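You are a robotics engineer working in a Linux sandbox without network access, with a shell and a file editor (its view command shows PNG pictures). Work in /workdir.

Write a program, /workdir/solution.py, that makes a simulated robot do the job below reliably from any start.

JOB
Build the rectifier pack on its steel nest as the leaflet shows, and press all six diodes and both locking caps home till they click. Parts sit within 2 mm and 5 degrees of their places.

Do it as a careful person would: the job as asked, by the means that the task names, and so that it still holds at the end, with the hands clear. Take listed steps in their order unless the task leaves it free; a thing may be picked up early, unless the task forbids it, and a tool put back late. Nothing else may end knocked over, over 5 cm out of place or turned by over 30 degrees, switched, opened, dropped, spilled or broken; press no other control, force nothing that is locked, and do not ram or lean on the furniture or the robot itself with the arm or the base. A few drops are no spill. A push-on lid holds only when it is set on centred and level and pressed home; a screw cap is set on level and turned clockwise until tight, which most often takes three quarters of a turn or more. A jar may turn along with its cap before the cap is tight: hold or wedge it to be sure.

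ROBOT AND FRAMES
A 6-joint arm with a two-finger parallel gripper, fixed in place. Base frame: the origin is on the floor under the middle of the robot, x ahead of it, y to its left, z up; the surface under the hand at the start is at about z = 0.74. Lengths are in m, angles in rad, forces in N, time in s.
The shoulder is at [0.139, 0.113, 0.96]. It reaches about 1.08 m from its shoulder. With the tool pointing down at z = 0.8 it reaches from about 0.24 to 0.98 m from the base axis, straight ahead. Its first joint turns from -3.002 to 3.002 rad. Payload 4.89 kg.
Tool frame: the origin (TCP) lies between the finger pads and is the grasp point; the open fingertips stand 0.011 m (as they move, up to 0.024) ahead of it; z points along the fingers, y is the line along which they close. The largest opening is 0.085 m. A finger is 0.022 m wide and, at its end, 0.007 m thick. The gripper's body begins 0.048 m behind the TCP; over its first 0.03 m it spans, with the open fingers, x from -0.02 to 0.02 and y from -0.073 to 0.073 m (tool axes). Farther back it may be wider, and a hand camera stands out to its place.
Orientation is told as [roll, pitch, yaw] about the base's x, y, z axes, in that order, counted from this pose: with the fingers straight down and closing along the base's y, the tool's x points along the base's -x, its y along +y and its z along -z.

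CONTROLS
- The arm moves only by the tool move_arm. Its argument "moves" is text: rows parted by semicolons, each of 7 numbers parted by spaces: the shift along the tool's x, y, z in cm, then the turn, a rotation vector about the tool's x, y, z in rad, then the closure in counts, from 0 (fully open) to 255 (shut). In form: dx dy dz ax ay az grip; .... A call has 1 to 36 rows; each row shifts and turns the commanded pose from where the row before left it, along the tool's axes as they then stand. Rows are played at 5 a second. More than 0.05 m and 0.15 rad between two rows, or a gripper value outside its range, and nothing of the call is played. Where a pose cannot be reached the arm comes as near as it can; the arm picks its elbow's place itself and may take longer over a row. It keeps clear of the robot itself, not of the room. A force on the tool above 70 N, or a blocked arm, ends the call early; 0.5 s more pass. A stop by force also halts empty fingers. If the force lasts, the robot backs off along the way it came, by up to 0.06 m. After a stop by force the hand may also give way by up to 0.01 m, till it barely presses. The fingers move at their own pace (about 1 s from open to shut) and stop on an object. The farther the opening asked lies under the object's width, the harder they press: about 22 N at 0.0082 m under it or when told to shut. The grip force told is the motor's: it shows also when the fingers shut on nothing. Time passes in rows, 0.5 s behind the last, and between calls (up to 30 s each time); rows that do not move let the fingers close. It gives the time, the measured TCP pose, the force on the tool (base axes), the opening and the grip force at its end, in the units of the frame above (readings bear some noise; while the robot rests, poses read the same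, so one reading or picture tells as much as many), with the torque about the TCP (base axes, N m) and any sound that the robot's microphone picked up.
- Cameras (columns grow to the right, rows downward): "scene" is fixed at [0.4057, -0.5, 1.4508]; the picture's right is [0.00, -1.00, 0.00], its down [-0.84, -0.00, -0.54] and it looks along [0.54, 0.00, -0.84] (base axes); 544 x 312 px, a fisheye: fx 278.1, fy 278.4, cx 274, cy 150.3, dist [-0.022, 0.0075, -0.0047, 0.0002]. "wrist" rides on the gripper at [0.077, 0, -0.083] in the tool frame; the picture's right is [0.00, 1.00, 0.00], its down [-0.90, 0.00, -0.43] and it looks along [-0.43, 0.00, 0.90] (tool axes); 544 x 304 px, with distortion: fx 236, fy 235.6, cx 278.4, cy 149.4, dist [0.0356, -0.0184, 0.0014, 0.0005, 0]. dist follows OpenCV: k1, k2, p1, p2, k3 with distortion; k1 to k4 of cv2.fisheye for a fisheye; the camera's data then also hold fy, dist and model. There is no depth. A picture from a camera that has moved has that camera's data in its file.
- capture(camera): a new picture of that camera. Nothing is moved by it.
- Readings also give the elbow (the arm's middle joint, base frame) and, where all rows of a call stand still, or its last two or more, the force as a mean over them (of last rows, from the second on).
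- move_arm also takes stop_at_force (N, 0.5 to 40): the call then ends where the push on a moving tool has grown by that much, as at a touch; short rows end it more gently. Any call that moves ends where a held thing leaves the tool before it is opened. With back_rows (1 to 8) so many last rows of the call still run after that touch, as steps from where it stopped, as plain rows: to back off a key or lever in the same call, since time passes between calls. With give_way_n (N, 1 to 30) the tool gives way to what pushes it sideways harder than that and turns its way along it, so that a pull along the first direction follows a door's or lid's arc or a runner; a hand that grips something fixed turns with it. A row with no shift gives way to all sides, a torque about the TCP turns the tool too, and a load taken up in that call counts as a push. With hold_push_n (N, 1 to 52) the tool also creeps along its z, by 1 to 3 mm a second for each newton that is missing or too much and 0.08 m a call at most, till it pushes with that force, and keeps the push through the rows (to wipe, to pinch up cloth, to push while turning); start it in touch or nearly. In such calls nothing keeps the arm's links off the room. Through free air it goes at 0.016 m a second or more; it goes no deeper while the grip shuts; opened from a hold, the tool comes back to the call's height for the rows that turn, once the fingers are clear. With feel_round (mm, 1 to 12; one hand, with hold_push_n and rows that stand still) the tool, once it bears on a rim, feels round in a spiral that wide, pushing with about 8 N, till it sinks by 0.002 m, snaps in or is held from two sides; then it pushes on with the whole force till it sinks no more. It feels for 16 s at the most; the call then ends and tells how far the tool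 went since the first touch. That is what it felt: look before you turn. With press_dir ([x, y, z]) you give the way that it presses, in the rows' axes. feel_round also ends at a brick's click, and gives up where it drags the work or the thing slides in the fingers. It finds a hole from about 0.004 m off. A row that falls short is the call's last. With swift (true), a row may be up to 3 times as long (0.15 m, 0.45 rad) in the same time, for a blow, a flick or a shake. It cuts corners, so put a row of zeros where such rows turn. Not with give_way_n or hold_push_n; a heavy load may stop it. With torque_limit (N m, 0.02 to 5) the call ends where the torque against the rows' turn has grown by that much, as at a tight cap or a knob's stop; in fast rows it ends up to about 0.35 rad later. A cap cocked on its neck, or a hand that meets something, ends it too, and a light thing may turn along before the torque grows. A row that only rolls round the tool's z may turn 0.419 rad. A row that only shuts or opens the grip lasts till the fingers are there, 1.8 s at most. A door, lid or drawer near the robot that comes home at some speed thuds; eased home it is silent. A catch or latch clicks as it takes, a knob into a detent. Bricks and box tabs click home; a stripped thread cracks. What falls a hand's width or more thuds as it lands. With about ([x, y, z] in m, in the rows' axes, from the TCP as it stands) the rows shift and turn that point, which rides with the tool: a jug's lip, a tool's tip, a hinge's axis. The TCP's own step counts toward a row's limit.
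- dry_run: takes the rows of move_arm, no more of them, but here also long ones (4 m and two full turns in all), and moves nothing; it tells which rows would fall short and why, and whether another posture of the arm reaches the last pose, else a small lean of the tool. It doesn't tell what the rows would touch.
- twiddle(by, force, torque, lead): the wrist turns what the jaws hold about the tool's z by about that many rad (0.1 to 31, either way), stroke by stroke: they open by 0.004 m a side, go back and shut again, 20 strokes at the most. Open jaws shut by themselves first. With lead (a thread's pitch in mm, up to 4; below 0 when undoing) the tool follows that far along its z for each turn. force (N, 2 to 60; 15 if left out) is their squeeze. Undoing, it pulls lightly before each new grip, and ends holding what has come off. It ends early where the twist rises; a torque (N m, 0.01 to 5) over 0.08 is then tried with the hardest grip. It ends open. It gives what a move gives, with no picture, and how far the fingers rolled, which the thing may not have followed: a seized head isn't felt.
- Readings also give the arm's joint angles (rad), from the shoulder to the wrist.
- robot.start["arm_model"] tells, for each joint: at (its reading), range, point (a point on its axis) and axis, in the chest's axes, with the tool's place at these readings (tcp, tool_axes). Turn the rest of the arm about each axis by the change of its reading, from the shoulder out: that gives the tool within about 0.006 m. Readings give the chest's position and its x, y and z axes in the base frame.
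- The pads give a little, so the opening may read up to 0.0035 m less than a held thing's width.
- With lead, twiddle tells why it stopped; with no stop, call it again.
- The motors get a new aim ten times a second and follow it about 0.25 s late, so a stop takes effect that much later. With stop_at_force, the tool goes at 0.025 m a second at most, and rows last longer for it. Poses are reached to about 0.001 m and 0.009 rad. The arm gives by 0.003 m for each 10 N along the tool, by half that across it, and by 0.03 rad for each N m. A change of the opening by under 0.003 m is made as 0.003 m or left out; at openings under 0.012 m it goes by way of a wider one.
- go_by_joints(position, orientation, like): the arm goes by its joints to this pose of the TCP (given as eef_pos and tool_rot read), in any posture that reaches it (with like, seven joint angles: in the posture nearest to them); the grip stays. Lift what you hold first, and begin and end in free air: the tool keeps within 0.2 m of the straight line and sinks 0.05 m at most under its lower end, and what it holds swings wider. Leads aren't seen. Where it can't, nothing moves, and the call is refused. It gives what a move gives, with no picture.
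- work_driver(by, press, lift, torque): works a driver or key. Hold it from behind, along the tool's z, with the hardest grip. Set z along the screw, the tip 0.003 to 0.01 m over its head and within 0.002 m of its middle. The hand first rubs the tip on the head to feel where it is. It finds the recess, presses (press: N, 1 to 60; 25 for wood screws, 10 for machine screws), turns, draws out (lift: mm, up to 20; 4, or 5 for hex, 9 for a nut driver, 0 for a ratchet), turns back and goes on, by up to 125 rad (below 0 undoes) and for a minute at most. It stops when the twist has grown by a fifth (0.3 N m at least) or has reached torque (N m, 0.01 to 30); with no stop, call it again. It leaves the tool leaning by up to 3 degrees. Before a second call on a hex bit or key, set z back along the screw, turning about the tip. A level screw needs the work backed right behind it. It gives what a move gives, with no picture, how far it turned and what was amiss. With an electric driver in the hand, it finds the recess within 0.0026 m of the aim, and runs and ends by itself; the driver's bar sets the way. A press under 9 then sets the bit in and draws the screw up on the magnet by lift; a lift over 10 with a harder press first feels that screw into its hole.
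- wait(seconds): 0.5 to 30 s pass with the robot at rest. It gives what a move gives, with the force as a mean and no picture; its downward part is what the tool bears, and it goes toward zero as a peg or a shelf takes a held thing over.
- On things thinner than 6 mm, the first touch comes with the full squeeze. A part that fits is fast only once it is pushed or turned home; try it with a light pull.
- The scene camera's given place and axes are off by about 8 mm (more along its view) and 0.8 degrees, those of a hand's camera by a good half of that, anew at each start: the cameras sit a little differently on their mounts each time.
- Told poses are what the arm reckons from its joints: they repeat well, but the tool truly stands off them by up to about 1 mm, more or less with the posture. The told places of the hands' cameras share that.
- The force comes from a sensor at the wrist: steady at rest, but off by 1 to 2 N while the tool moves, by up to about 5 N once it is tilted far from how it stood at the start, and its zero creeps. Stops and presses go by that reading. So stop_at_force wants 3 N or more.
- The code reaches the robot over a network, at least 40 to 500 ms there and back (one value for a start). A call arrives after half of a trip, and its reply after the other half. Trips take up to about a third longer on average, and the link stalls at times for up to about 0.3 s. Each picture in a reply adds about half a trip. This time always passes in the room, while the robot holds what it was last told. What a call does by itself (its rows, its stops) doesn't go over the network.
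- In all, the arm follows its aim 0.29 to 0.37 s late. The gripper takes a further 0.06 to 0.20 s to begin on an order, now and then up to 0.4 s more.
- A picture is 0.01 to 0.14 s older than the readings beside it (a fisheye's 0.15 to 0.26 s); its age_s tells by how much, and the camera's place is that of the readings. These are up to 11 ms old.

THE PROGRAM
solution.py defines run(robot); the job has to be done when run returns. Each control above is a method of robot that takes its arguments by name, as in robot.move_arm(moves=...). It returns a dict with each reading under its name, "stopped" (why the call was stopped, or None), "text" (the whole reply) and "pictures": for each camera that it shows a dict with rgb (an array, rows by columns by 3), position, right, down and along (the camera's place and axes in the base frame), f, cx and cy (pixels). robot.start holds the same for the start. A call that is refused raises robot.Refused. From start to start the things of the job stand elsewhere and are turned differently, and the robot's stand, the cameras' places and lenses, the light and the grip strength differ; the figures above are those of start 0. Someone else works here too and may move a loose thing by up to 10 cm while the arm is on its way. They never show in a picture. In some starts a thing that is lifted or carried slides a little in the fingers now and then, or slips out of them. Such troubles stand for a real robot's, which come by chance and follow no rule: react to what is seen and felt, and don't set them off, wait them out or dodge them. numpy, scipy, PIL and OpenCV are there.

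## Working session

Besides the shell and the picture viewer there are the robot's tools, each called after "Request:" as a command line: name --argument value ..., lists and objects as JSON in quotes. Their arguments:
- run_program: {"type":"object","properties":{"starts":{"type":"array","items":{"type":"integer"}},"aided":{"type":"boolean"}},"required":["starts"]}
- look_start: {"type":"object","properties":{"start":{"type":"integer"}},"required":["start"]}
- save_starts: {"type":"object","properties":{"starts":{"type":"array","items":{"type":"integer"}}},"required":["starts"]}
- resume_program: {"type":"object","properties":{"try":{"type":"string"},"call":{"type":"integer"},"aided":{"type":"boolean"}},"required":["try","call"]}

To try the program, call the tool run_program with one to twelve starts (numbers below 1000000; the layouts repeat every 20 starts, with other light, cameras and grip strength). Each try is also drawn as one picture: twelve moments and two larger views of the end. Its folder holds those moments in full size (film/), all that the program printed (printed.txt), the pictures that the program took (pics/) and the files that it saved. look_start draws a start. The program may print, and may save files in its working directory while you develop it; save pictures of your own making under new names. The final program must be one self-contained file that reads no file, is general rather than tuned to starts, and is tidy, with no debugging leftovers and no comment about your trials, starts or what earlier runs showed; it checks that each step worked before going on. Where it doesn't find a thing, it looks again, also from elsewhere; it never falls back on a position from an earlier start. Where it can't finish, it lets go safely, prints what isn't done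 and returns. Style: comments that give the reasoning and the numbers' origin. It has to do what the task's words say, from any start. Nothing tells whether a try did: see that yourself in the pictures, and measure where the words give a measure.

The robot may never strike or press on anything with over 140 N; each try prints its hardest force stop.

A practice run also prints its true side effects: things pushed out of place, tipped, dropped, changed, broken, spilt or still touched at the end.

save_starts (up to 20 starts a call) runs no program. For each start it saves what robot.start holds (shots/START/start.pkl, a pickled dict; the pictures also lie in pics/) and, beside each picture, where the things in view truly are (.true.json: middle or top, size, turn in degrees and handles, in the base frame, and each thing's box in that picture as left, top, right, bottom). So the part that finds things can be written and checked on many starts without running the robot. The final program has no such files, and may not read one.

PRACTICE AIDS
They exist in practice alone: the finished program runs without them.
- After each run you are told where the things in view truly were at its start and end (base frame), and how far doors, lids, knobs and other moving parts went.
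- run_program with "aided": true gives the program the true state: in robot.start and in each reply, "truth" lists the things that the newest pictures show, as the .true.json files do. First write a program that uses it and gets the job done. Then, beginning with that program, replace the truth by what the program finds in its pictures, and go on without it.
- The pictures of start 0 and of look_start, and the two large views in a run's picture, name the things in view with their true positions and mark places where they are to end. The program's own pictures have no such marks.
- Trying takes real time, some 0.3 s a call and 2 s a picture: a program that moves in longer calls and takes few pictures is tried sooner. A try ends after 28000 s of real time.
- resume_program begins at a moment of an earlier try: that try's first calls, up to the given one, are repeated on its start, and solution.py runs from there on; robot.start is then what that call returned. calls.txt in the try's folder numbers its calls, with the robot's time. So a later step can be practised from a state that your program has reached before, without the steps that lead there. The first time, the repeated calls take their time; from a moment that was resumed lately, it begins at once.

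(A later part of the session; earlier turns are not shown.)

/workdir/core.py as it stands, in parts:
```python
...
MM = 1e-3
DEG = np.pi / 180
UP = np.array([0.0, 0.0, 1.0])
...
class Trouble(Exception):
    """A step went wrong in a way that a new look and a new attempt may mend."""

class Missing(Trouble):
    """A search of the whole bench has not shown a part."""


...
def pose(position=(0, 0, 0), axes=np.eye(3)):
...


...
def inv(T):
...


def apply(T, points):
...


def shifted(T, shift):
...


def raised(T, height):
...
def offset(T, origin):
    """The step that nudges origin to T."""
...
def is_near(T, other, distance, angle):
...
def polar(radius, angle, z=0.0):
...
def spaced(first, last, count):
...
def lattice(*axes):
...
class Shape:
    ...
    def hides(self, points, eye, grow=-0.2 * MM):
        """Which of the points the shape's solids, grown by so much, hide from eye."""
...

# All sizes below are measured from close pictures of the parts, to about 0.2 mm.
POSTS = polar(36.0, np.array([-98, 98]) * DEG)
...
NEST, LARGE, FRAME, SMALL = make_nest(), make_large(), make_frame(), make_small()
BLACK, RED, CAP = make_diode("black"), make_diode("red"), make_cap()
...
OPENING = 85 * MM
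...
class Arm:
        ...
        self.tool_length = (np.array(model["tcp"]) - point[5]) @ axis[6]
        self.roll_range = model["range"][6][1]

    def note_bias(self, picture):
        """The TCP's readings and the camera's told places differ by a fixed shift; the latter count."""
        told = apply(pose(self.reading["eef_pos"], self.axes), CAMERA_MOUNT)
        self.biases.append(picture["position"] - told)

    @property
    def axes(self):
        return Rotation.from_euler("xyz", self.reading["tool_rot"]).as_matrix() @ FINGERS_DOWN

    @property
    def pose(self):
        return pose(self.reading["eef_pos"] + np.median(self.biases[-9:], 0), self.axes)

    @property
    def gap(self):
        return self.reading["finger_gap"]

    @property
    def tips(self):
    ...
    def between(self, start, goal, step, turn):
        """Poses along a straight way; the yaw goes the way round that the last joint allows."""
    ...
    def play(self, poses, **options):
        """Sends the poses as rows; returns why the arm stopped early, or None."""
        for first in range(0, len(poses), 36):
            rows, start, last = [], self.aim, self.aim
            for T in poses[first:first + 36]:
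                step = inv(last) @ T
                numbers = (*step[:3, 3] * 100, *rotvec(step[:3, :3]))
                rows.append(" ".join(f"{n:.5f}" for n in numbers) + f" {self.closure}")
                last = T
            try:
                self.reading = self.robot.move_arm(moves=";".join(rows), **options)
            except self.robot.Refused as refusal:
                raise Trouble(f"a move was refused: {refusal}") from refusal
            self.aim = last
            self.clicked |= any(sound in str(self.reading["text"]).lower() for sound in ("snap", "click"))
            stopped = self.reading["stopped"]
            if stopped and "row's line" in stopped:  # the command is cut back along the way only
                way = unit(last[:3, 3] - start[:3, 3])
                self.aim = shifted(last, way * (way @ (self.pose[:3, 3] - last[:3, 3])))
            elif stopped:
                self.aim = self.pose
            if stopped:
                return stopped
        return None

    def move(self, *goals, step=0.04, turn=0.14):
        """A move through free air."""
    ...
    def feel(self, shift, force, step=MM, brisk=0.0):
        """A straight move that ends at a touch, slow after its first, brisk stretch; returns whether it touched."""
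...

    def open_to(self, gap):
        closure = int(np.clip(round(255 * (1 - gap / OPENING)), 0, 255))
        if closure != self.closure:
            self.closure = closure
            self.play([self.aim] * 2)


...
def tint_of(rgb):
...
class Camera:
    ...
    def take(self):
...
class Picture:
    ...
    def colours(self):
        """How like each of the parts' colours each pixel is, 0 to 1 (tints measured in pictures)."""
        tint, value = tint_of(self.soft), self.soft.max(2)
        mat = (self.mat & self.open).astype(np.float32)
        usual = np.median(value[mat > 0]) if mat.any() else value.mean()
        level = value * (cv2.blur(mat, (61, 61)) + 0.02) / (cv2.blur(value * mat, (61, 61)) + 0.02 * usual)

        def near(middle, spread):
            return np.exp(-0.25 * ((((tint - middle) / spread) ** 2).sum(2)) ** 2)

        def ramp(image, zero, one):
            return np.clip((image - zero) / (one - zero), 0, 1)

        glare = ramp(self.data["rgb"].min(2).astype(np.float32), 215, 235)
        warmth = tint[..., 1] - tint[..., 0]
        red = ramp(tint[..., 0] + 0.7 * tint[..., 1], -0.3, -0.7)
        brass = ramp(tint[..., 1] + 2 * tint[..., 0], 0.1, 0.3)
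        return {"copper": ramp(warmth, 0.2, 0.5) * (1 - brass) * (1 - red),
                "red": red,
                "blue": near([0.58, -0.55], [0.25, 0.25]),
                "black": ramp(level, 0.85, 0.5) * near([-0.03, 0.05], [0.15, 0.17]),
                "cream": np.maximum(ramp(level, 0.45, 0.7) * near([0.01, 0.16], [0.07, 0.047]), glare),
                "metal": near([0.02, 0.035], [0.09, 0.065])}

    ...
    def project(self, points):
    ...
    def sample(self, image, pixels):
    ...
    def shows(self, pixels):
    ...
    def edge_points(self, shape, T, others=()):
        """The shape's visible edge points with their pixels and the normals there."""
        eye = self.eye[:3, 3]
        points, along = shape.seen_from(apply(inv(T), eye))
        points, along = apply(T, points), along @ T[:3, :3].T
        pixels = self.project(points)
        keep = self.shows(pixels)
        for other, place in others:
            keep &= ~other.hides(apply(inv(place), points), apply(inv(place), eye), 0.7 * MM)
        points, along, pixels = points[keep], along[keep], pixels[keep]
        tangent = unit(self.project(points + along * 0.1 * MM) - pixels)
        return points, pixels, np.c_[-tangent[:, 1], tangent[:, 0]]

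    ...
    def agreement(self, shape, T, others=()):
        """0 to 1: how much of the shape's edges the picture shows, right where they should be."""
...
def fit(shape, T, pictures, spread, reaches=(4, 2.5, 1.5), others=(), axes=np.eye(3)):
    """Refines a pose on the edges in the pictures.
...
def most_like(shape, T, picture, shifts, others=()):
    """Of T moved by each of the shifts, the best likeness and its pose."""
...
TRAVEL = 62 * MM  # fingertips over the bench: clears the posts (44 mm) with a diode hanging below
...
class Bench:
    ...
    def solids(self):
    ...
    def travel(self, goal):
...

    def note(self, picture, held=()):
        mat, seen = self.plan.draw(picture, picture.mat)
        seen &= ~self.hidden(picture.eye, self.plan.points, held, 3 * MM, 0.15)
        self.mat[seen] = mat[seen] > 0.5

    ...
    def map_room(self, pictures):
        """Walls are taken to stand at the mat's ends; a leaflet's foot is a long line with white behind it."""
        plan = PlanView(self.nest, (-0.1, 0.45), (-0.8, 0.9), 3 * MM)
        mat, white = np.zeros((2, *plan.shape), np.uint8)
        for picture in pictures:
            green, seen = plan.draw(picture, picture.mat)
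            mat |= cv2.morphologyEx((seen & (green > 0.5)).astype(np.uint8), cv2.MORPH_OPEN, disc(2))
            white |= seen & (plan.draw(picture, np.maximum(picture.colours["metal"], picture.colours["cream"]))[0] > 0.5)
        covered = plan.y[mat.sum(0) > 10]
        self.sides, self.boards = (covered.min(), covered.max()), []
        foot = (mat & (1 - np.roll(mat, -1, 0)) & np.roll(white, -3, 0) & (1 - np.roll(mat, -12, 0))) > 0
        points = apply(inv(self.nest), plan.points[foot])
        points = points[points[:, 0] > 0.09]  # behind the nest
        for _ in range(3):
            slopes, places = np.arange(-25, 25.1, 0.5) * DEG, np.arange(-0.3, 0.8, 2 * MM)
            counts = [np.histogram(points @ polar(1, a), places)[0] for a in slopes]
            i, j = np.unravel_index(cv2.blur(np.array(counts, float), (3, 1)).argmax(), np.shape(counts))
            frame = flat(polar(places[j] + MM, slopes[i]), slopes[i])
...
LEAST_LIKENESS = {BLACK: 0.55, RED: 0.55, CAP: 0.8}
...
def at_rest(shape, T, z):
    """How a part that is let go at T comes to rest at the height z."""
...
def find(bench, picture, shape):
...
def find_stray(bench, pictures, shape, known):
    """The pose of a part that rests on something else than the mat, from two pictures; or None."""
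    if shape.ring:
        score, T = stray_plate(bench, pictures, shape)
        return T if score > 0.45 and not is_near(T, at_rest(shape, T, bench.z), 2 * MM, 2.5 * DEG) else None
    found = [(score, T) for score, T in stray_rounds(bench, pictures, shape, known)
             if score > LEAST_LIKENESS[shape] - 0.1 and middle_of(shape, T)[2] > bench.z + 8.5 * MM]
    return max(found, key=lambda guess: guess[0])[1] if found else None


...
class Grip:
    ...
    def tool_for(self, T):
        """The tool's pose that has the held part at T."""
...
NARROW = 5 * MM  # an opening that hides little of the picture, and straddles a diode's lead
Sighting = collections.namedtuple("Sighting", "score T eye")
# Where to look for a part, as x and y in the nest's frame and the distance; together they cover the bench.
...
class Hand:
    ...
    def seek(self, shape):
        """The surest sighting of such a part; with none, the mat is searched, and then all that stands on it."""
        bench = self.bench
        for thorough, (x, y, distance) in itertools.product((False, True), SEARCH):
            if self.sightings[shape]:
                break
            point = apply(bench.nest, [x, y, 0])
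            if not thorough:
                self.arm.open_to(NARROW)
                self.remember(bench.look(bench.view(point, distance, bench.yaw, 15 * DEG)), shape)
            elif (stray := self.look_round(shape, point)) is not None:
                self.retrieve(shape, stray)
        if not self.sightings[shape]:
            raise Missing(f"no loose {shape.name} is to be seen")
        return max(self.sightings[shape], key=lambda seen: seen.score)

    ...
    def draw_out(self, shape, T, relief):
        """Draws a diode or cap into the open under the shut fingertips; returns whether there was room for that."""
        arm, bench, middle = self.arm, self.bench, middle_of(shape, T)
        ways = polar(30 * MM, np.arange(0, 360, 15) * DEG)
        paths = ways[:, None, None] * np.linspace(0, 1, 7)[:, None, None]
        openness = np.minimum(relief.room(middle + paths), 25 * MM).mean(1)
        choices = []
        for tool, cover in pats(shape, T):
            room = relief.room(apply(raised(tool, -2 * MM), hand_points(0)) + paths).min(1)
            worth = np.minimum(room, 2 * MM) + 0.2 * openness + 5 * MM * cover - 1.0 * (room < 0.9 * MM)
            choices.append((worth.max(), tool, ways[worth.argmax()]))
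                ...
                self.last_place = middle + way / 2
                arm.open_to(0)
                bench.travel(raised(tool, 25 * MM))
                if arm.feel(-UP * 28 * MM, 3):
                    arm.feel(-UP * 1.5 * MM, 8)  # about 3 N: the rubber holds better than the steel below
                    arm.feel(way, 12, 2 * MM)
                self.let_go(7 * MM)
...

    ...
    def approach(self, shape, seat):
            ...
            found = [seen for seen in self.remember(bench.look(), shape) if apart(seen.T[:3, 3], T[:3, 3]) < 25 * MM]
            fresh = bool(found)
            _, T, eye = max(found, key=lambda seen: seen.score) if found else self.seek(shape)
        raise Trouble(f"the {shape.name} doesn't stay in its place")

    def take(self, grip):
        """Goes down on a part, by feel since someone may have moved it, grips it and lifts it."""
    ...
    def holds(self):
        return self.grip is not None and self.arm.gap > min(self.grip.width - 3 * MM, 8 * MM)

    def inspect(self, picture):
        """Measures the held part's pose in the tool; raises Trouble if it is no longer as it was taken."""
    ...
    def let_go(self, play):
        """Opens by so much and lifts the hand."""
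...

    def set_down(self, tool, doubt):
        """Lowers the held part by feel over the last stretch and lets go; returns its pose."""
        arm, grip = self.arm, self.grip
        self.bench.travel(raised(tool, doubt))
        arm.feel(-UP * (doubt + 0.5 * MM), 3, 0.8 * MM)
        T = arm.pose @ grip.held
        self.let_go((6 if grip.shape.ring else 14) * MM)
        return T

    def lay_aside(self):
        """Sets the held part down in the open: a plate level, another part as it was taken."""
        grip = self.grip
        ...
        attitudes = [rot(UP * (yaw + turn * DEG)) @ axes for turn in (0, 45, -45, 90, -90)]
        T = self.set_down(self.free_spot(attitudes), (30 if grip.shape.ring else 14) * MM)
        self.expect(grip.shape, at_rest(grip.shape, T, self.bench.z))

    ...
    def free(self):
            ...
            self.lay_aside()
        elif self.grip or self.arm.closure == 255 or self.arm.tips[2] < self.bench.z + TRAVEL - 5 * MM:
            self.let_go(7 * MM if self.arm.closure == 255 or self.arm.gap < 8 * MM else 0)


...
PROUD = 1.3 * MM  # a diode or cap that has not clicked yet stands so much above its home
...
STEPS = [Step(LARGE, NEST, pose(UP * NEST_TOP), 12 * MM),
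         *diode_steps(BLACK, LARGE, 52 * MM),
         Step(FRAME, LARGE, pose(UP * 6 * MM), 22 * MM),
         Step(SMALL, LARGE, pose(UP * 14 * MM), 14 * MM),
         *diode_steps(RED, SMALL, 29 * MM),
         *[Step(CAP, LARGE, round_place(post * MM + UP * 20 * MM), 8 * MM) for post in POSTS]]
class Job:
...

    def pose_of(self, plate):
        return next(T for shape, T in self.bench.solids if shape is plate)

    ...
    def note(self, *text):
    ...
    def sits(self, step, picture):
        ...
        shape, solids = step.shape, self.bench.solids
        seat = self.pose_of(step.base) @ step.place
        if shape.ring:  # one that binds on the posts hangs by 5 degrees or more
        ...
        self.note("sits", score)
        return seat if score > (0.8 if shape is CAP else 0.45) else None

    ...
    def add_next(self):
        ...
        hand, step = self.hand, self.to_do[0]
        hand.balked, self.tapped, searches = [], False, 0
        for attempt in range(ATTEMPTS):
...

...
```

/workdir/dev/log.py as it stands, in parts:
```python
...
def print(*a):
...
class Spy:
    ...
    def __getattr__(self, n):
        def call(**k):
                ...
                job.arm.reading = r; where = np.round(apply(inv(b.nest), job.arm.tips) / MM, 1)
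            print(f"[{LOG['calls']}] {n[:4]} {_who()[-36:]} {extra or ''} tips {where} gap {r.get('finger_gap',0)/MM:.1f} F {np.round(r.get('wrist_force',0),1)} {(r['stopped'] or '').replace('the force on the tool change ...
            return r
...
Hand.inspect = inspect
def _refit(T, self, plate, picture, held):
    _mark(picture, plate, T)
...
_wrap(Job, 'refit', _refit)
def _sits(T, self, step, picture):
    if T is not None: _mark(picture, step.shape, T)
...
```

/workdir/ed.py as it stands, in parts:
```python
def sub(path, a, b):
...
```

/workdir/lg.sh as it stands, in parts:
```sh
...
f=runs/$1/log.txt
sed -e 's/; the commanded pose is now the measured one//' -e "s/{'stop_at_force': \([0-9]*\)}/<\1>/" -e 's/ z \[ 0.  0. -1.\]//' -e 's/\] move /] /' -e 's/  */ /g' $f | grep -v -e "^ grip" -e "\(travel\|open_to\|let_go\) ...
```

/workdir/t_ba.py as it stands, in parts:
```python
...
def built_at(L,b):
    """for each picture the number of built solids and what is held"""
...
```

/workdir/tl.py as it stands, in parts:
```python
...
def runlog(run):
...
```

View /workdir/v/a.png

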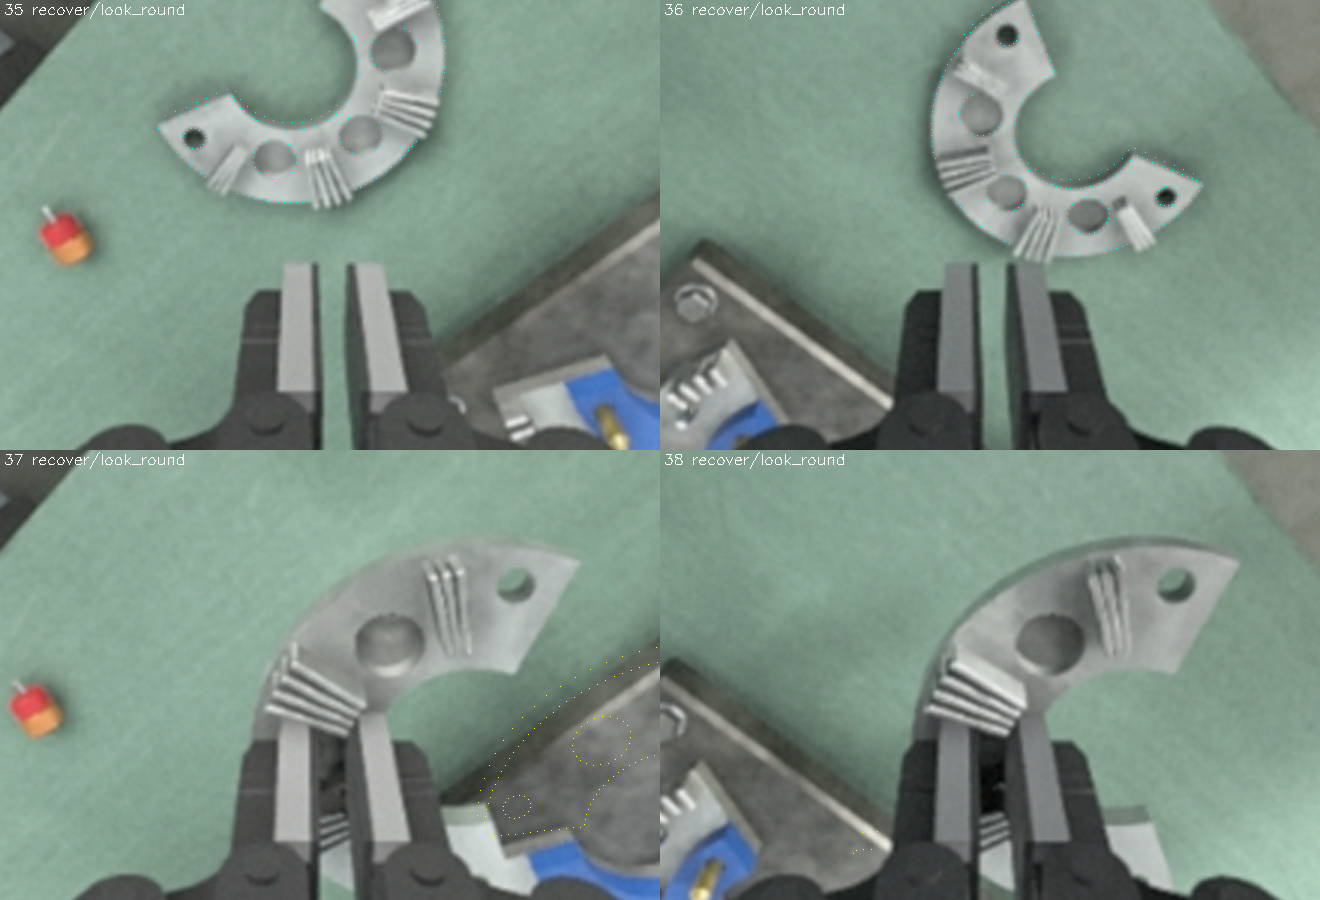

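```bash
cd /workdir && cat > t_st.py <<'EOF'
from t_ba import *
class Stack:
    def __init__(self, solids, frame, first):
        self.members=[(s,inv(frame)@T) for s,T in solids[first:]]
    def seen_from(self, eye):
        P,A=[],[]
        for k,(s,T) in enumerate(self.members):
            if s.skin and not DIODES: continue
            p,a=s.seen_from(apply(inv(T),eye)); p,a=apply(T,p),a@T[:3,:3].T
            keep=np.ones(len(p),bool)
            for o,U in self.members[k+1:]: keep&=~o.hides(apply(inv(U),p),apply(inv(U),eye),0.7*MM)
            P.append(p[keep]);A.append(a[keep])
        return np.vstack(P),np.vstack(A)
rows=[]
for run in sys.argv[1:]:
    L,b,P=runlog(run); cam=b.camera; B=built_at(L,b)
    for i,(n,h,who) in B.items():
        if not who.endswith('put') or h is None or h[0] not in (FRAME,SMALL,CAP): continue
        p=P(i); sol=b.solids[:n]; held=(h[0],p.tool@h[1]); T=sol[1][1]
        spread=[0.5*MM,0.5*MM,0,0,0,0.3*DEG]
        out=[offset(fit(LARGE,T,[p],spread,(3,2,1.5),sol[2:]+[held]),T)]
        for DIODES,first in ((0,1),(1,1),(1,0)):
            out.append(offset(fit(Stack(sol,T,first),T,[p],spread,(3,2,1.5),[held]),T))
        out=np.array(out)[:,[0,1,5]]*[1000,1000,57.3]; rows.append((h[0].name,out))
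        if h[0] is not CAP: print(run,i,h[0].name[:5],*out)
for name in set(r[0] for r in rows):
    a=np.array([r[1] for r in rows if r[0]==name]); print(name,'mean',*a.mean(0),'\n   sd',*a.std(0))
EOF
python3 t_st.py $(cd runs; ls -d 019_*)
cat > t_cs.py <<'EOF'
from t_ba import *
for run in sys.argv[1:]:
    L,b,P=runlog(run); B=built_at(L,b); out=[]
    for i,(n,h,who) in B.items():
        if who.endswith('look_at_pack') and n>=9:
            p=P(i); near=lattice(*[np.arange(-1.5,1.6,0.5)*MM]*2,[0])
            for st in STEPS[-2:]:
                seat=b.solids[1][1]@st.place
                s,T=most_like(CAP,raised(seat,PROUD),p,near,[x for x in b.solids[:n] if x[0] is not CAP])
                u,v=p.project(apply(T,UP*12*MM)).astype(int)
                out.append(f"{s:.2f}")
                if run.endswith('19'): print(i,s,tint_of(p.soft)[v,u],p.data['rgb'][v,u],p.colours['cream'][v,u])
            out.append('|')
    print(run,*out)
EOF
python3 t_cs.py $(cd runs; ls -d 019_*)
```

```text
019_start12 29 lead  [0.06 0.24 0.08] [0.06 0.24 0.08] [0.08 0.23 0.08] [ 0.06  0.15 -0.03]
019_start12 33 small [-0.46 -0.03 -0.18] [-0.38 -0.17 -0.15] [-0.35 -0.18 -0.13] [-0.36 -0.09 -0.12]
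019_start13 31 lead  [ 0.3  -0.28 -0.13] [ 0.3  -0.28 -0.13] [ 0.41 -0.3  -0.06] [ 0.26 -0.46 -0.29]
019_start13 34 small [ 0.84 -0.19  0.04] [ 0.49 -0.12  0.04] [ 0.54 -0.14 -0.08] [0.33 0.08 0.21]
019_start14 30 lead  [-0.5   1.49  0.4 ] [-0.49  1.5   0.41] [-0.33  1.49  0.19] [-0.53  0.37 -0.41]
019_start14 33 small [-0.85 -0.59  0.36] [-1.   -0.67  0.28] [-1.02 -0.69  0.16] [-0.97 -0.65  0.15]
019_start14 34 small [-1.62 -0.87  0.13] [-1.13 -0.39 -0.58] [-0.99 -0.46  0.04] [-0.54 -0.6   0.05]
019_start15 29 lead  [-0.08 -0.63  0.24] [-0.08 -0.63  0.24] [-0.   -0.56  0.31] [-0.28 -0.36 -0.11]
019_start15 32 small [ 0.41 -0.64  0.07] [ 0.32 -0.22 -0.04] [ 0.27 -0.44  0.14] [ 0.39 -0.31  0.42]
019_start16 30 lead  [0.23 1.   0.13] [0.24 1.02 0.25] [0.18 0.96 0.06] [0.29 0.85 0.3 ]
019_start16 34 small [ 0.9   0.43 -0.22] [ 0.6   0.24 -0.27] [ 0.68  0.28 -0.12] [ 0.45  0.16 -0.22]
019_start17 29 lead  [ 0.12  0.05 -0.01] [ 0.12  0.05 -0.01] [0.16 0.06 0.05] [ 0.33 -0.02 -0.26]
019_start17 32 small [ 0.08 -0.11 -0.29] [-0.1  -0.19 -0.1 ] [ 0.02 -0.28 -0.21] [-0.05 -0.14 -0.09]
019_start18 33 lead  [0.01 0.12 0.35] [0.01 0.12 0.35] [0.06 0.12 0.44] [0.13 0.02 0.12]
019_start18 36 small [ 0.77  0.05 -0.17] [ 0.65  0.17 -0.23] [ 0.58  0.19 -0.06] [ 0.52  0.12 -0.14]
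019_start19 31 lead  [ 0.08 -0.83  0.54] [ 0.07 -0.82  0.55] [ 0.05 -0.77  0.59] [ 0.05 -0.82  0.33]
019_start19 34 small [0.4  0.03 0.42] [0.4  0.26 0.44] [0.37 0.22 0.26] [0.38 0.35 0.35]
019_start20 28 lead  [ 0.52 -0.1   0.18] [ 0.52 -0.1   0.18] [ 0.55 -0.1   0.22] [ 0.5  -0.07  0.11]
019_start20 31 small [ 0.5  -0.65  0.47] [ 0.16 -0.43  0.2 ] [ 0.36 -0.55  0.48] [ 0.07 -0.39  0.04]
019_start21 37 lead  [-0.05  0.    0.32] [-0.05  0.    0.32] [-0.1   0.03  0.39] [-0.04 -0.02 -0.04]
019_start21 40 small [0.22 0.06 0.33] [0.17 0.09 0.19] [0.21 0.13 0.29] [0.13 0.1  0.15]
019_start22 37 lead  [ 0.17 -0.18  0.54] [ 0.17 -0.18  0.54] [ 0.17 -0.16  0.56] [ 0.22 -0.25  0.07]
019_start22 40 small [0.81 0.07 0.  ] [ 0.57 -0.06 -0.05] [ 0.55 -0.03  0.31] [ 0.35 -0.13 -0.11]
019_start23 32 lead  [ 0.65 -0.23  0.31] [ 0.65 -0.23  0.32] [ 0.65 -0.22  0.32] [ 0.52 -0.34  0.3 ]
019_start23 35 small [0.43 0.16 0.62] [0.02 0.05 0.4 ] [0.23 0.1  0.72] [ 0.05 -0.09  0.11]
lead frame mean [0.13 0.06 0.25] [0.13 0.06 0.26] [0.16 0.06 0.26] [ 0.13 -0.08  0.01] 
   sd [0.28 0.61 0.2 ] [0.28 0.62 0.2 ] [0.26 0.6  0.2 ] [0.29 0.41 0.23]
locking cap mean [0.36 0.06 0.09] [ 0.25 -0.01  0.09] [0.24 0.01 0.15] [0.21 0.01 0.12] 
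   sd [0.26 0.41 0.23] [0.27 0.32 0.18] [0.25 0.29 0.21] [0.22 0.26 0.17]
small heat sink mean [ 0.19 -0.18  0.12] [ 0.06 -0.11  0.01] [ 0.11 -0.14  0.14] [ 0.06 -0.12  0.06] 
   sd [0.72 0.37 0.28] [0.56 0.27 0.28] [0.54 0.31 0.26] [0.42 0.29 0.19]
019_start12 0.22 0.14 | 1.05 0.15 | 1.05 1.01 |
019_start13 0.23 0.24 | 1.07 0.26 | 1.06 1.02 |
019_start14
019_start15 0.27 0.24 | 1.02 0.26 | 1.00 0.88 |
019_start16 0.21 0.28 | 1.05 0.27 | 0.91 1.06 |
019_start17 0.28 0.26 | 0.99 0.29 | 0.98 1.02 |
019_start18 0.25 0.23 | 0.97 0.22 | 1.07 1.02 |
55 0.17006811781370182 [0.03 0.09] [82 82 73] 0.24104109003466853
55 0.20455182064362573 [-0.1   0.61] [139 118  60] 0.0
60 1.0138453335897457 [0.   0.13] [162 155 131] 0.9685908955333414
60 0.23136069504663867 [-0.1   0.61] [140 120  58] 0.0
64 1.0132935654807318 [0.   0.13] [173 164 139] 0.9587688127258017
64 0.7054690465862647 [0.02 0.09] [223 217 190] 0.39465797462874896
65 1.0049908893680555 [-0.    0.13] [166 158 134] 0.9285854722814325
65 0.713404940652727 [0.02 0.1 ] [211 204 179] 0.5132013179161957
019_start19 0.17 0.20 | 1.01 0.23 | 1.01 0.71 | 1.00 0.71 |
019_start20 0.25 0.25 | 1.07 0.24 | 1.05 1.02 |
019_start21 0.22 0.24 | 1.04 0.24 | 1.04 0.94 |
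019_start22 0.24 0.26 | 1.05 0.27 | 1.04 1.02 |
019_start23 0.19 0.24 | 1.06 0.24 | 1.06 1.03 |
```

```bash
cd /workdir && cat > t_cc.py <<'EOF'
from t_ba import *
rows=[];met=[]
for run in sys.argv[1:]:
    try: L,b,P=runlog(run)
    except Exception: continue
    caps=[(i,T) for i,n,T in L['marks'] if n=='locking cap' and T[2,2]>0.9]
    B=built_at(L,b)
    for i,(n,h,who) in B.items():
        if who.endswith('look_at_pack'): caps+=[(i,T) for s,T in b.solids[:n] if s is CAP]
    for i in sorted(set(i for i,T in caps)):
        p=P(i); value=p.soft.max(2); mat=(p.mat&p.open); usual=np.median(value[mat]); m=mat.astype(np.float32)
        level=value*(cv2.blur(m,(61,61))+0.02)/(cv2.blur(value*m,(61,61))+0.02*usual)
        for j,T in caps:
            if j!=i: continue
            px=p.project(apply(T,polar(2.5*MM,spaced(0,6.28,8),12*MM)))
            if not p.shows(px).all(): continue
            t=tint_of(p.soft); f=lambda im: p.sample(im,px).mean()
            rows.append((f(level),f(t[...,0]),f(t[...,1]),f(p.colours['cream']),f(p.data['rgb'].min(2)),f(p.data['rgb'].max(2)),int(run[:3])*100+int(run.split('start')[1]),i))
a=np.array(rows); np.save('cc.npy',a)
o=a[a[:,3].argsort()]; print(len(a)); print(o[:25]); 
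for lo in np.arange(0.8,2.6,0.2):
    k=(a[:,0]>=lo)&(a[:,0]<lo+0.2)
    if k.any(): print(round(lo,1),k.sum(),np.percentile(a[k,2],[5,50,95]),np.percentile(a[k,1],[5,50,95]),np.median(a[k,5]))
EOF
python3 t_cc.py $(cd runs; ls -d 019_* 014_* 013_* 012_* 009_*)
```

```text
212
[[   1.83   -0.01    0.09    0.29  198.23  225.12 1915.     62.  ]
 [   1.74   -0.      0.09    0.31  181.83  223.7  1917.     54.  ]
 [   1.76    0.02    0.11    0.64  218.97  254.48 1916.     64.  ]
 [   1.86   -0.      0.08    0.73  229.7   254.74 1915.     65.  ]
 [   1.6    -0.01    0.04    0.78  230.62  246.81 1915.     61.  ]
 [   1.65   -0.03    0.1     0.8   231.    245.16 1918.     62.  ]
 [   1.76   -0.01    0.12    0.84  207.27  241.13 1915.     65.  ]
 [   1.72    0.01    0.12    0.85  156.83  191.02 1919.     67.  ]
 [   1.8    -0.      0.12    0.86  176.02  222.19 1917.     61.  ]
 [   1.75   -0.01    0.12    0.87  215.8   251.34 1915.     59.  ]
 [   1.87    0.01    0.12    0.87  169.4   206.19 1919.     66.  ]
 [   1.78   -0.      0.12    0.87  182.76  231.15 1917.     57.  ]
 [   1.79   -0.01    0.12    0.88  186.02  236.18 1917.     58.  ]
 [   2.06   -0.01    0.12    0.89  195.26  224.7  1921.     70.  ]
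 [   1.95   -0.01    0.1     0.9   233.35  253.55 1201.     74.  ]
 [   1.86   -0.      0.12    0.91  184.13  233.75 1917.     53.  ]
 [   1.84   -0.      0.12    0.92  172.33  218.69 1917.     54.  ]
 [   1.22   -0.03    0.18    0.95  102.24  131.95 1923.     59.  ]
 [   1.43    0.01    0.13    0.95  177.14  208.45 1913.     57.  ]
 [   1.67   -0.      0.13    0.96  141.94  176.74 1919.     64.  ]
 [   1.93   -0.      0.13    0.96  139.88  161.07 1921.     62.  ]
 [   1.94   -0.      0.13    0.96  192.32  226.76 1915.     56.  ]
 [   1.69   -0.      0.13    0.96  128.09  160.16 1919.     60.  ]
 [   1.91   -0.      0.13    0.97  150.77  182.56 1923.     64.  ]
 [   1.42    0.01    0.13    0.97  169.62  201.46 1913.     61.  ]]
0.8 5 [0.14 0.15 0.16] [-0.01  0.    0.02] 111.12353515625
1.0 18 [0.14 0.15 0.16] [-0.01 -0.    0.01] 127.78253173828125
1.2 14 [0.14 0.15 0.17] [-0.02 -0.01  0.  ] 153.91961669921875
1.4 7 [0.06 0.14 0.15] [-0.02 -0.01  0.01] 190.95751953125
1.6 45 [0.1  0.14 0.15] [-0.03 -0.    0.01] 197.5643310546875
1.8 79 [0.12 0.14 0.15] [-0.01 -0.    0.  ] 195.64013671875
2.0 32 [0.14 0.15 0.16] [-0.02 -0.01 -0.  ] 187.04132080078125
2.2 10 [0.14 0.15 0.17] [-0.02 -0.01 -0.  ] 153.11614990234375
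2.4 1 [0.17 0.17 0.17] [-0.02 -0.02 -0.02] 124.0716552734375
```

```bash
cd /workdir && for r in runs/017_* runs/018_* runs/016_* runs/015_*; do grep -B4 "retrieve/take  tips" $r/log.txt | grep -e "   take" -e "retrieve/take  tips" -e "take/feel" | sed -e 's/.*\(retrieve\/take[a-z/]*\).* F /\1 /' | awk '{printf "%s ", $0} /take \[/{print ""}' ; done | cut -c1-150 | head -50; grep -h "\] move *take  tips" runs/019_start1[2-7]/log.txt | sed -e 's/.*gap //' | sort -n | awk '{print $1, $NF}' | tr -d ']' | awk '{k=int($1/3); s[k]+=$2; q[k]+=$2*$2; n[k]++} END {for (k in n) print k*3, n[k], s[k]/n[k], sqrt(q[k]/n[k]-(s[k]/n[k])^2)}' | sort -n
```

```text
retrieve/take/feel [-0.7 -0.2  0.5]   retrieve/take [ 0.5 -0.1 -0.6]   
retrieve/take/feel [-0.3 -0.4  0.1]   retrieve/take [-0.2  0.2 -0.4]   
retrieve/take/feel [ 0.6  0.4 -0.2]   retrieve/take [-0.3  0.2 -0.7]   
retrieve/take/feel [-0.4 -0.6  0.5]   retrieve/take [-0.1 -1.1  0.2]   
retrieve/take/feel [-0.2 -1.1  0.3]   retrieve/take [-0.2 -1.1 -0.3]   
retrieve/take/feel [-0.9  0.1  1.4] stopped in row 13: TOUCH  retrieve/take [-1.8  0.3  0.1]   
retrieve/take/feel [ 0.3 -0.4  0.7]   retrieve/take [ 0.4 -0.2 -0.7]   
retrieve/take/feel [ 0.7 -0.7  0.3]   retrieve/take [ 1.  -0.4 -0.7]   
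retrieve/take/feel [-1.1  0.7 -0.3]   retrieve/take [-1.2  0.5 -1.2]   
retrieve/take/feel [ 0.7 -0.2  0.3]   retrieve/take [ 0.5 -0.4 -0.4]   
retrieve/take/feel [-1.2  0.2  0.1]   retrieve/take [-0.2  0.1  0. ]   
retrieve/take/feel [-1.4  0.1  0.5]   retrieve/take [-1.4  0.4 -0.1]   
retrieve/take/feel [-1.4  0.   1.6]   retrieve/take [-1.5 -0.3 -0.3] stopped in row 3: the held thing left the tool; the commanded pose is now the mea
retrieve/take/feel [-1.4  0.   1.1]   retrieve/take [-1.8 -0.1  0.3] stopped in row 3: the held thing left the tool; the commanded pose is now the mea
retrieve/take/feel [ 0.2 -0.2  0.5]   retrieve/take [ 0.3 -0.8 -0.4]   
retrieve/take/feel [ 0.5 -0.6  1.1]   retrieve/take [ 0.  -0.2 -0.3]   
retrieve/take/feel [-0.4 -0.4 -0.5]   retrieve/take [-0.4  0.  -1.1]   
retrieve/take/feel [-1.1  0.  -1.6]   retrieve/take [-1.2 -0.2 -2.1]   
retrieve/take/feel [-0.7 -0.1 -0.1]   retrieve/take [-0.6  0.  -1.1]   
retrieve/take/feel [-0.5 -0.9  1.5]   retrieve/take [-0.5 -1.3  0.5]   
retrieve/take/feel [-1.5 -0.3  1. ]   retrieve/take [-1.1 -0.6  0.3]   
retrieve/take/feel [ 0.9 -0.4 -0.1]   retrieve/take [ 1.2 -0.4 -1.7]   
retrieve/take/feel [ 0.4 -0.2  0.3]   retrieve/take [ 0.5 -0.2 -1.3]   
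retrieve/take/feel [ 0.   0.6 -1.2]   retrieve/take [-0.1  0.5 -1.9]   
retrieve/take/feel [-0.1  0.7 -0.4]   retrieve/take [ 0.4  0.3 -1.8]   
retrieve/take/feel [ 1.3 -0.1 -0.7]   retrieve/take [ 1.5 -0.1 -2. ]   
retrieve/take/feel [ 1.  -0.4 -0.7]   retrieve/take [ 1.1 -0.7 -1.5]   
retrieve/take/feel [0.  0.4 0.4]   retrieve/take [-0.3  0.2 -0.4]   
retrieve/take/feel [-1.   0.2  0.4]   retrieve/take [-0.7  0.1 -0.6]   
retrieve/take/feel [-0.7  0.2 -0.1]   retrieve/take [-0.8  0.8 -0.9]   
retrieve/take/feel [-0.6  0.4  0. ]   retrieve/take [-0.4  0.  -0.6]   
retrieve/take/feel [ 0.3 -0.4  0.5]   retrieve/take [ 0.6 -1.   0.2]   
retrieve/take/feel [ 0.4 -1.2  0.7]   retrieve/take [ 0.2 -0.8 -0.5]   
retrieve/take/feel [-0.4  0.2  1.1] stopped in row 13: TOUCH  retrieve/take [-0.1  0.4 -0.3]   
retrieve/take/feel [ 0.6 -0.6  1. ]   retrieve/take [ 1.1 -0.8 -0.3]   
retrieve/take/feel [-1.2 -0.1  0.8]   retrieve/take [-1.6  0.1  0.3]   
retrieve/take/feel [-1.2  0.   0.7]   retrieve/take [-0.9  0.1  0.5]   
retrieve/take/feel [-1.5  0.2  0.5]   retrieve/take [-1.5  0.2 -0.4]   
retrieve/take/feel [-0.6 -0.2  0.8] stopped in row 13: TOUCH  retrieve/take [-0.2 -0.1 -0.2]   
retrieve/take/feel [ 0.2 -0.1  0.7]   retrieve/take [-0.5  0.7  0. ]   
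retrieve/take/feel [-0.7  0.2  0.6]   retrieve/take [-0.4 -0.1 -0.9]   
9 33 -0.269697 0.3958
12 44 -0.268182 0.416027
18 9 -0.144444 0.216595
27 6 -0.433333 0.235702
39 6 -0.883333 0.533594grep: runs/016_start4/log.txt: No such file or directory
grep: runs/015_start4/log.txt: No such file or directory
```

```bash
cd /workdir && cat > e1.py <<'EOF'
from ed import *
sub('src/10_base.py','''class Missing(Trouble):
    """A search of the whole bench has not shown a part."""
''','''class Setback(Trouble):
    """A trouble that is worth only one more attempt: a hard knock, or a search of the whole bench in vain."""
''')
sub('src/30_arm.py','''            elif stopped:
                self.aim = self.pose
            if stopped:
''','''            elif stopped:
                self.aim = self.pose
            if stopped and "passed its limit" in stopped:
                raise Setback(stopped)
            if stopped:
''')
sub('src/30_arm.py','''    def open_to(self, gap):
''','''    @property
    def gap_asked(self):
        return OPENING * (1 - self.closure / 255)

    def open_to(self, gap):
''')
sub('src/20_shapes.py','''# All sizes below are measured''','''class Stack:
    """Shapes that rest on each other, each with its pose, to be fitted to a picture as one."""

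    def __init__(self, members):
        self.members = members

    def seen_from(self, eye):
        edges = []
        for index, (shape, T) in enumerate(self.members):
            points, along = shape.seen_from(apply(inv(T), eye))
            points, along = apply(T, points), along @ T[:3, :3].T
            edges.append(np.c_[points, along][~covered(points, eye, self.members[index + 1:])])
        return np.hsplit(np.vstack(edges), 2)


def covered(points, eye, things):
    """Which of the points are hidden from eye by things (shapes with poses), or blurred by their edges."""
    hidden = np.zeros(len(points), bool)
    for shape, T in things:
        hidden |= shape.hides(apply(inv(T), points), apply(inv(T), eye), 0.7 * MM)
    return hidden


# All sizes below are measured''')
sub('src/40_vision.py','''        keep = self.shows(pixels)
        for other, place in others:
            keep &= ~other.hides(apply(inv(place), points), apply(inv(place), eye), 0.7 * MM)
''','''        keep = self.shows(pixels) & ~covered(points, eye, others)
''')
sub('src/40_vision.py','near([0.01, 0.16], [0.07, 0.047])','near([0.01, 0.15], [0.07, 0.052])')
sub('src/50_bench.py','covered = plan.y[mat.sum(0) > 10]','matted = plan.y[mat.sum(0) > 10]')
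sub('src/50_bench.py','(covered.min(), covered.max())','(matted.min(), matted.max())')
sub('src/60_find.py','''        return T if score > 0.45 and not is_near(T, at_rest(shape, T, bench.z), 2 * MM, 2.5 * DEG) else None
''','''        on_mat = is_near(T, at_rest(shape, T, bench.z), (5 if known else 2) * MM, 2.5 * DEG)
        return T if score > 0.45 and not on_mat else None
''')
sub('src/80_hand.py','raise Missing(','raise Setback(')
sub('src/80_hand.py','''            fresh = bool(found)
''','''            fresh = bool(found)
            if grip and not fresh:  # it may be glare that hides it from this side
                self.balked.append(grip.tool)
''')
sub('src/80_hand.py','''        arm.open_to(0)
        if not (8 * MM if rough else grip.width - 4 * MM) < arm.gap < grip.width + (4 if rough else 2.5) * MM:
            raise Trouble(f"the fingers missed the {shape.name}")
''','''        arm.open_to(grip.width - SQUEEZE)
        under, over = (8 * MM, 4 * MM) if rough else (4 * MM, 2.5 * MM)
        if not max(grip.width - under, 8 * MM) < arm.gap < grip.width + over:
            self.let_go(grip.opening - arm.gap)
            raise Trouble(f"the fingers missed the {shape.name}")
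''')
sub('src/80_hand.py','''self.arm.gap > min(self.grip.width - 3 * MM, 8 * MM)''','''self.arm.gap > max(self.arm.gap_asked + 2 * MM, 7 * MM)''')
sub('src/80_hand.py','''Sighting = collections''','''# Asked this far under a part's width the fingers press with full force (from 8.2 mm on), but
# a pad that slips over a sink's rim stops short of wedging between the fins.
SQUEEZE = 11 * MM
Sighting = collections''')
between('src/80_hand.py','    def set_down(self','    def lay_aside','''    def set_down(self, tool, doubt):
        """Lowers the held part by feel, gently where it may land, and lets go; returns its pose."""
        arm, grip = self.arm, self.grip
        self.bench.travel(raised(tool, 30 * MM))
        if not arm.feel(-UP * (30 * MM - doubt), 8, 4 * MM):
            arm.feel(-UP * (doubt + 0.5 * MM), 3, 0.8 * MM)
        T = arm.pose @ grip.held
        self.let_go((6 if grip.shape.ring else 14) * MM)
        return T

''')
sub('src/80_hand.py','(30 if grip.shape.ring else 14) * MM','(26 if grip.shape.ring else 14) * MM')
between('src/80_hand.py','        elif self.grip or self.arm.closure == 255','XXXXEND','') if False else None
s=open('src/80_hand.py').read(); i=s.index('        elif self.grip or self.arm.closure == 255')
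open('src/80_hand.py','w').write(s[:i]+'''        elif self.grip or self.arm.tips[2] < self.bench.z + TRAVEL - 5 * MM:
            self.let_go(SQUEEZE if self.grip or self.arm.gap < 8 * MM else 0)
''')
between('src/90_job.py','    def pose_of(self','    def note(self','''    def seat(self, step, nest=None):
        """The pose in which a step's part is home."""
        base = next(T for shape, T in self.bench.built if shape is step.base)
        return (self.bench.nest if nest is None else nest) @ base @ step.place

    def sight(self, step):
        """Measures held part and pack in one picture, so that the errors of arm and camera cancel.

        Returns the tool's pose that has the part in its place.
        """
        bench, grip, picture = self.bench, self.hand.grip, self.camera.take()
        self.hand.inspect(picture)
        pack, held = Stack(bench.built), [(grip.shape, picture.tool @ grip.held)]
        nest = fit(pack, bench.nest, [picture], [0.5 * MM, 0.5 * MM, 0, 0, 0, 0.3 * DEG], (3, 2, 1.5), held)
        self.note("pack", picture.agreement(pack, nest, held), offset(nest, bench.nest) * 1000)
        return grip.tool_for(self.seat(step, nest))

    def put(self, step):
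        """Lowers the held part onto its place and lets go; where it meets a pin's or post's tip, it feels round."""
        arm, hand, (shape, _, _, entry) = self.arm, self.hand, step
        # A plate goes all the way. A diode or cap is let go short of its catch, with its foot in the
        # pocket or over the post, and drops the rest; the fingers may meet the fins even earlier.
        short, allowed = (-0.5 * MM, 1.5 * MM) if shape.ring else (2.3 * MM, 4.6 * MM)
        for turn in (0, 60):
            self.bench.travel(raised(hand.grip.tool_for(self.seat(step)), entry + 20 * MM))
            goal, height = self.sight(step), entry + 17 * MM  # clear of anything that may already be there
            for aside in (np.zeros(3), *polar(1.3 * MM, (turn + np.arange(0, 360, 120)) * DEG)):
                arm.move(raised(arm.aim, goal[2, 3] + height - arm.aim[2, 3]), shifted(goal, aside + UP * height))
                arm.feel(-UP * (height - short), 8, brisk=height - entry - 3 * MM)
                left, height = arm.pose[2, 3] - goal[2, 3], entry + 3 * MM
                self.note("left", left / MM, offset(arm.pose, goal) * 1000)
                if allowed <= left < entry - 6 * MM:  # it binds: lifting it would take the plate below along
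                    arm.feel(-UP * (left + 4 * MM), 18)
                if left < max(allowed, entry - 6 * MM):
                    return hand.let_go(6 * MM)
                if left > entry + 1.5 * MM:  # something else is in the way
                    break
        raise Trouble(f"the {shape.name} won't go into its place")

''')
s=open('src/90_job.py').read()
s=s.replace('self.pose_of(step.base) @ step.place','self.seat(step)').replace('(0.8 if shape is CAP else 0.45)','0.45').replace('searches','setbacks').replace('Missing','Setback')
s=s.replace('''        return seat if score > 0.45 else None''','''        return seat if score > 0.45 else None  # an empty place scores 0.3 at most, a filled one 0.7 or more''')
open('src/90_job.py','w').write(s)
s=open('dev/log.py').read()
a=s.index('def _refit'); b=s.index('def _sits')
s=s[:a]+s[b:]
s=s.replace("gap {r.get('finger_gap',0)/MM:.1f}","gap {r.get('finger_gap',0)/MM:.1f} {r.get('finger_force',0):.0f}N")
open('dev/log.py','w').write(s)
EOF
cat ed.py; python3 e1.py && ./build.sh dev/log.py && sed -i 's/gap \[0-9.\]\* F/gap [0-9.]* [0-9]*N F/' lg.sh && grep -n "def set_down" -A14 core.py && cat > t_cf.py <<'EOF'
from t_ba import *
import core
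core.LEAST_LIKENESS[CAP]=0.55
for run in sys.argv[1:]:
    L,b,P=runlog(run); B=built_at(L,b); out=[]; built=b.built
    for i,(n,h,who) in B.items():
        if i in (2,3,4,5) or (n>=10 and 'approach' in who):
            b.built=built[:n]
            out+=[f"{i}:"+','.join(f"{s:.2f}" for s,T in find(b,P(i),CAP))]
    print(run,*out)
EOF
python3 t_cf.py $(cd runs; ls -d 019_*); python3 t_cs.py 019_start19 019_start15 | tail -2
```

```text
def sub(path, a, b):
    path='/workdir/'+path
    s=open(path).read(); assert s.count(a)==1, (path,s.count(a),a); open(path,'w').write(s.replace(a,b))
def between(path, a, b, new):
    path='/workdir/'+path
    s=open(path).read(); i=s.index(a); j=s.index(b,i) if b else len(s); open(path,'w').write(s[:i]+new+s[j:])
1737:    def set_down(self, tool, doubt):
1738-        """Lowers the held part by feel, gently where it may land, and lets go; returns its pose."""
1739-        arm, grip = self.arm, self.grip
1740-        self.bench.travel(raised(tool, 30 * MM))
1741-        if not arm.feel(-UP * (30 * MM - doubt), 8, 4 * MM):
1742-            arm.feel(-UP * (doubt + 0.5 * MM), 3, 0.8 * MM)
1743-        T = arm.pose @ grip.held
1744-        self.let_go((6 if grip.shape.ring else 14) * MM)
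1745-        return T
1746-
1747-    def lay_aside(self):
1748-        """Sets the held part down in the open: a plate level, another part as it was taken."""
1749-        grip = self.grip
1750-        axes = grip.held[:3, :3].T if grip.shape.ring else grip.tool[:3, :3]
1751-        yaw = lean_and_yaw(self.arm.axes)[1] - lean_and_yaw(axes)[1]
019_start12 2:0.95 3:1.03,1.09 4:0.99 5: 55:1.09 56:1.10 60:1.07 61:1.06
019_start13 2:1.04,1.05 3:0.99,1.03 4:1.10,1.08 5:1.12,1.08 54:1.11 58:1.10
019_start14 2:0.76,1.08,0.99,0.60 3:1.01 4:1.08,1.00 5:1.08,0.93
019_start15 2:1.06,0.99,0.57 3:1.01,0.90 4:1.10,0.74 5:1.03,0.70 56:1.10 60:0.91 61:0.66,0.88 62:0.92
019_start16 2:1.04,1.00 3:0.98 4:0.99,1.01 5: 55:1.09 56:1.11 60:1.10 61:1.09
019_start17 2:0.60,1.03,0.58,0.75,0.75 3:0.65 4:0.83,0.79 5:0.89 53:1.06 54:0.95,1.09 58:1.07
019_start18 2:1.08,1.09,0.68 3:1.07 4:1.10 5: 58:1.12 59:1.11 63:1.12
019_start19 2: 3:1.09 4:1.00 5:1.03 56:1.00,1.08 57:1.07 61:1.07
019_start20 2:1.04,0.79 3:1.10,1.12 4:0.99,1.10 5:1.03 53:1.10 57:1.09
019_start21 2: 3:1.02 4: 5: 62:1.05,1.07 63:1.09 67:1.08
019_start22 2:1.07 3:1.06 4: 5:1.06 60:1.10 61:1.11,1.06 65:1.08 66:1.08
019_start23 2:1.07 3:1.02 4:1.09 5:1.06 56:1.06 57:1.10 61:1.06 64:1.09
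019_start19 0.19 0.22 | 1.03 0.25 | 1.04 0.85 | 1.02 0.86 |
019_start15 0.31 0.27 | 1.05 0.29 | 1.04 0.88 |
```

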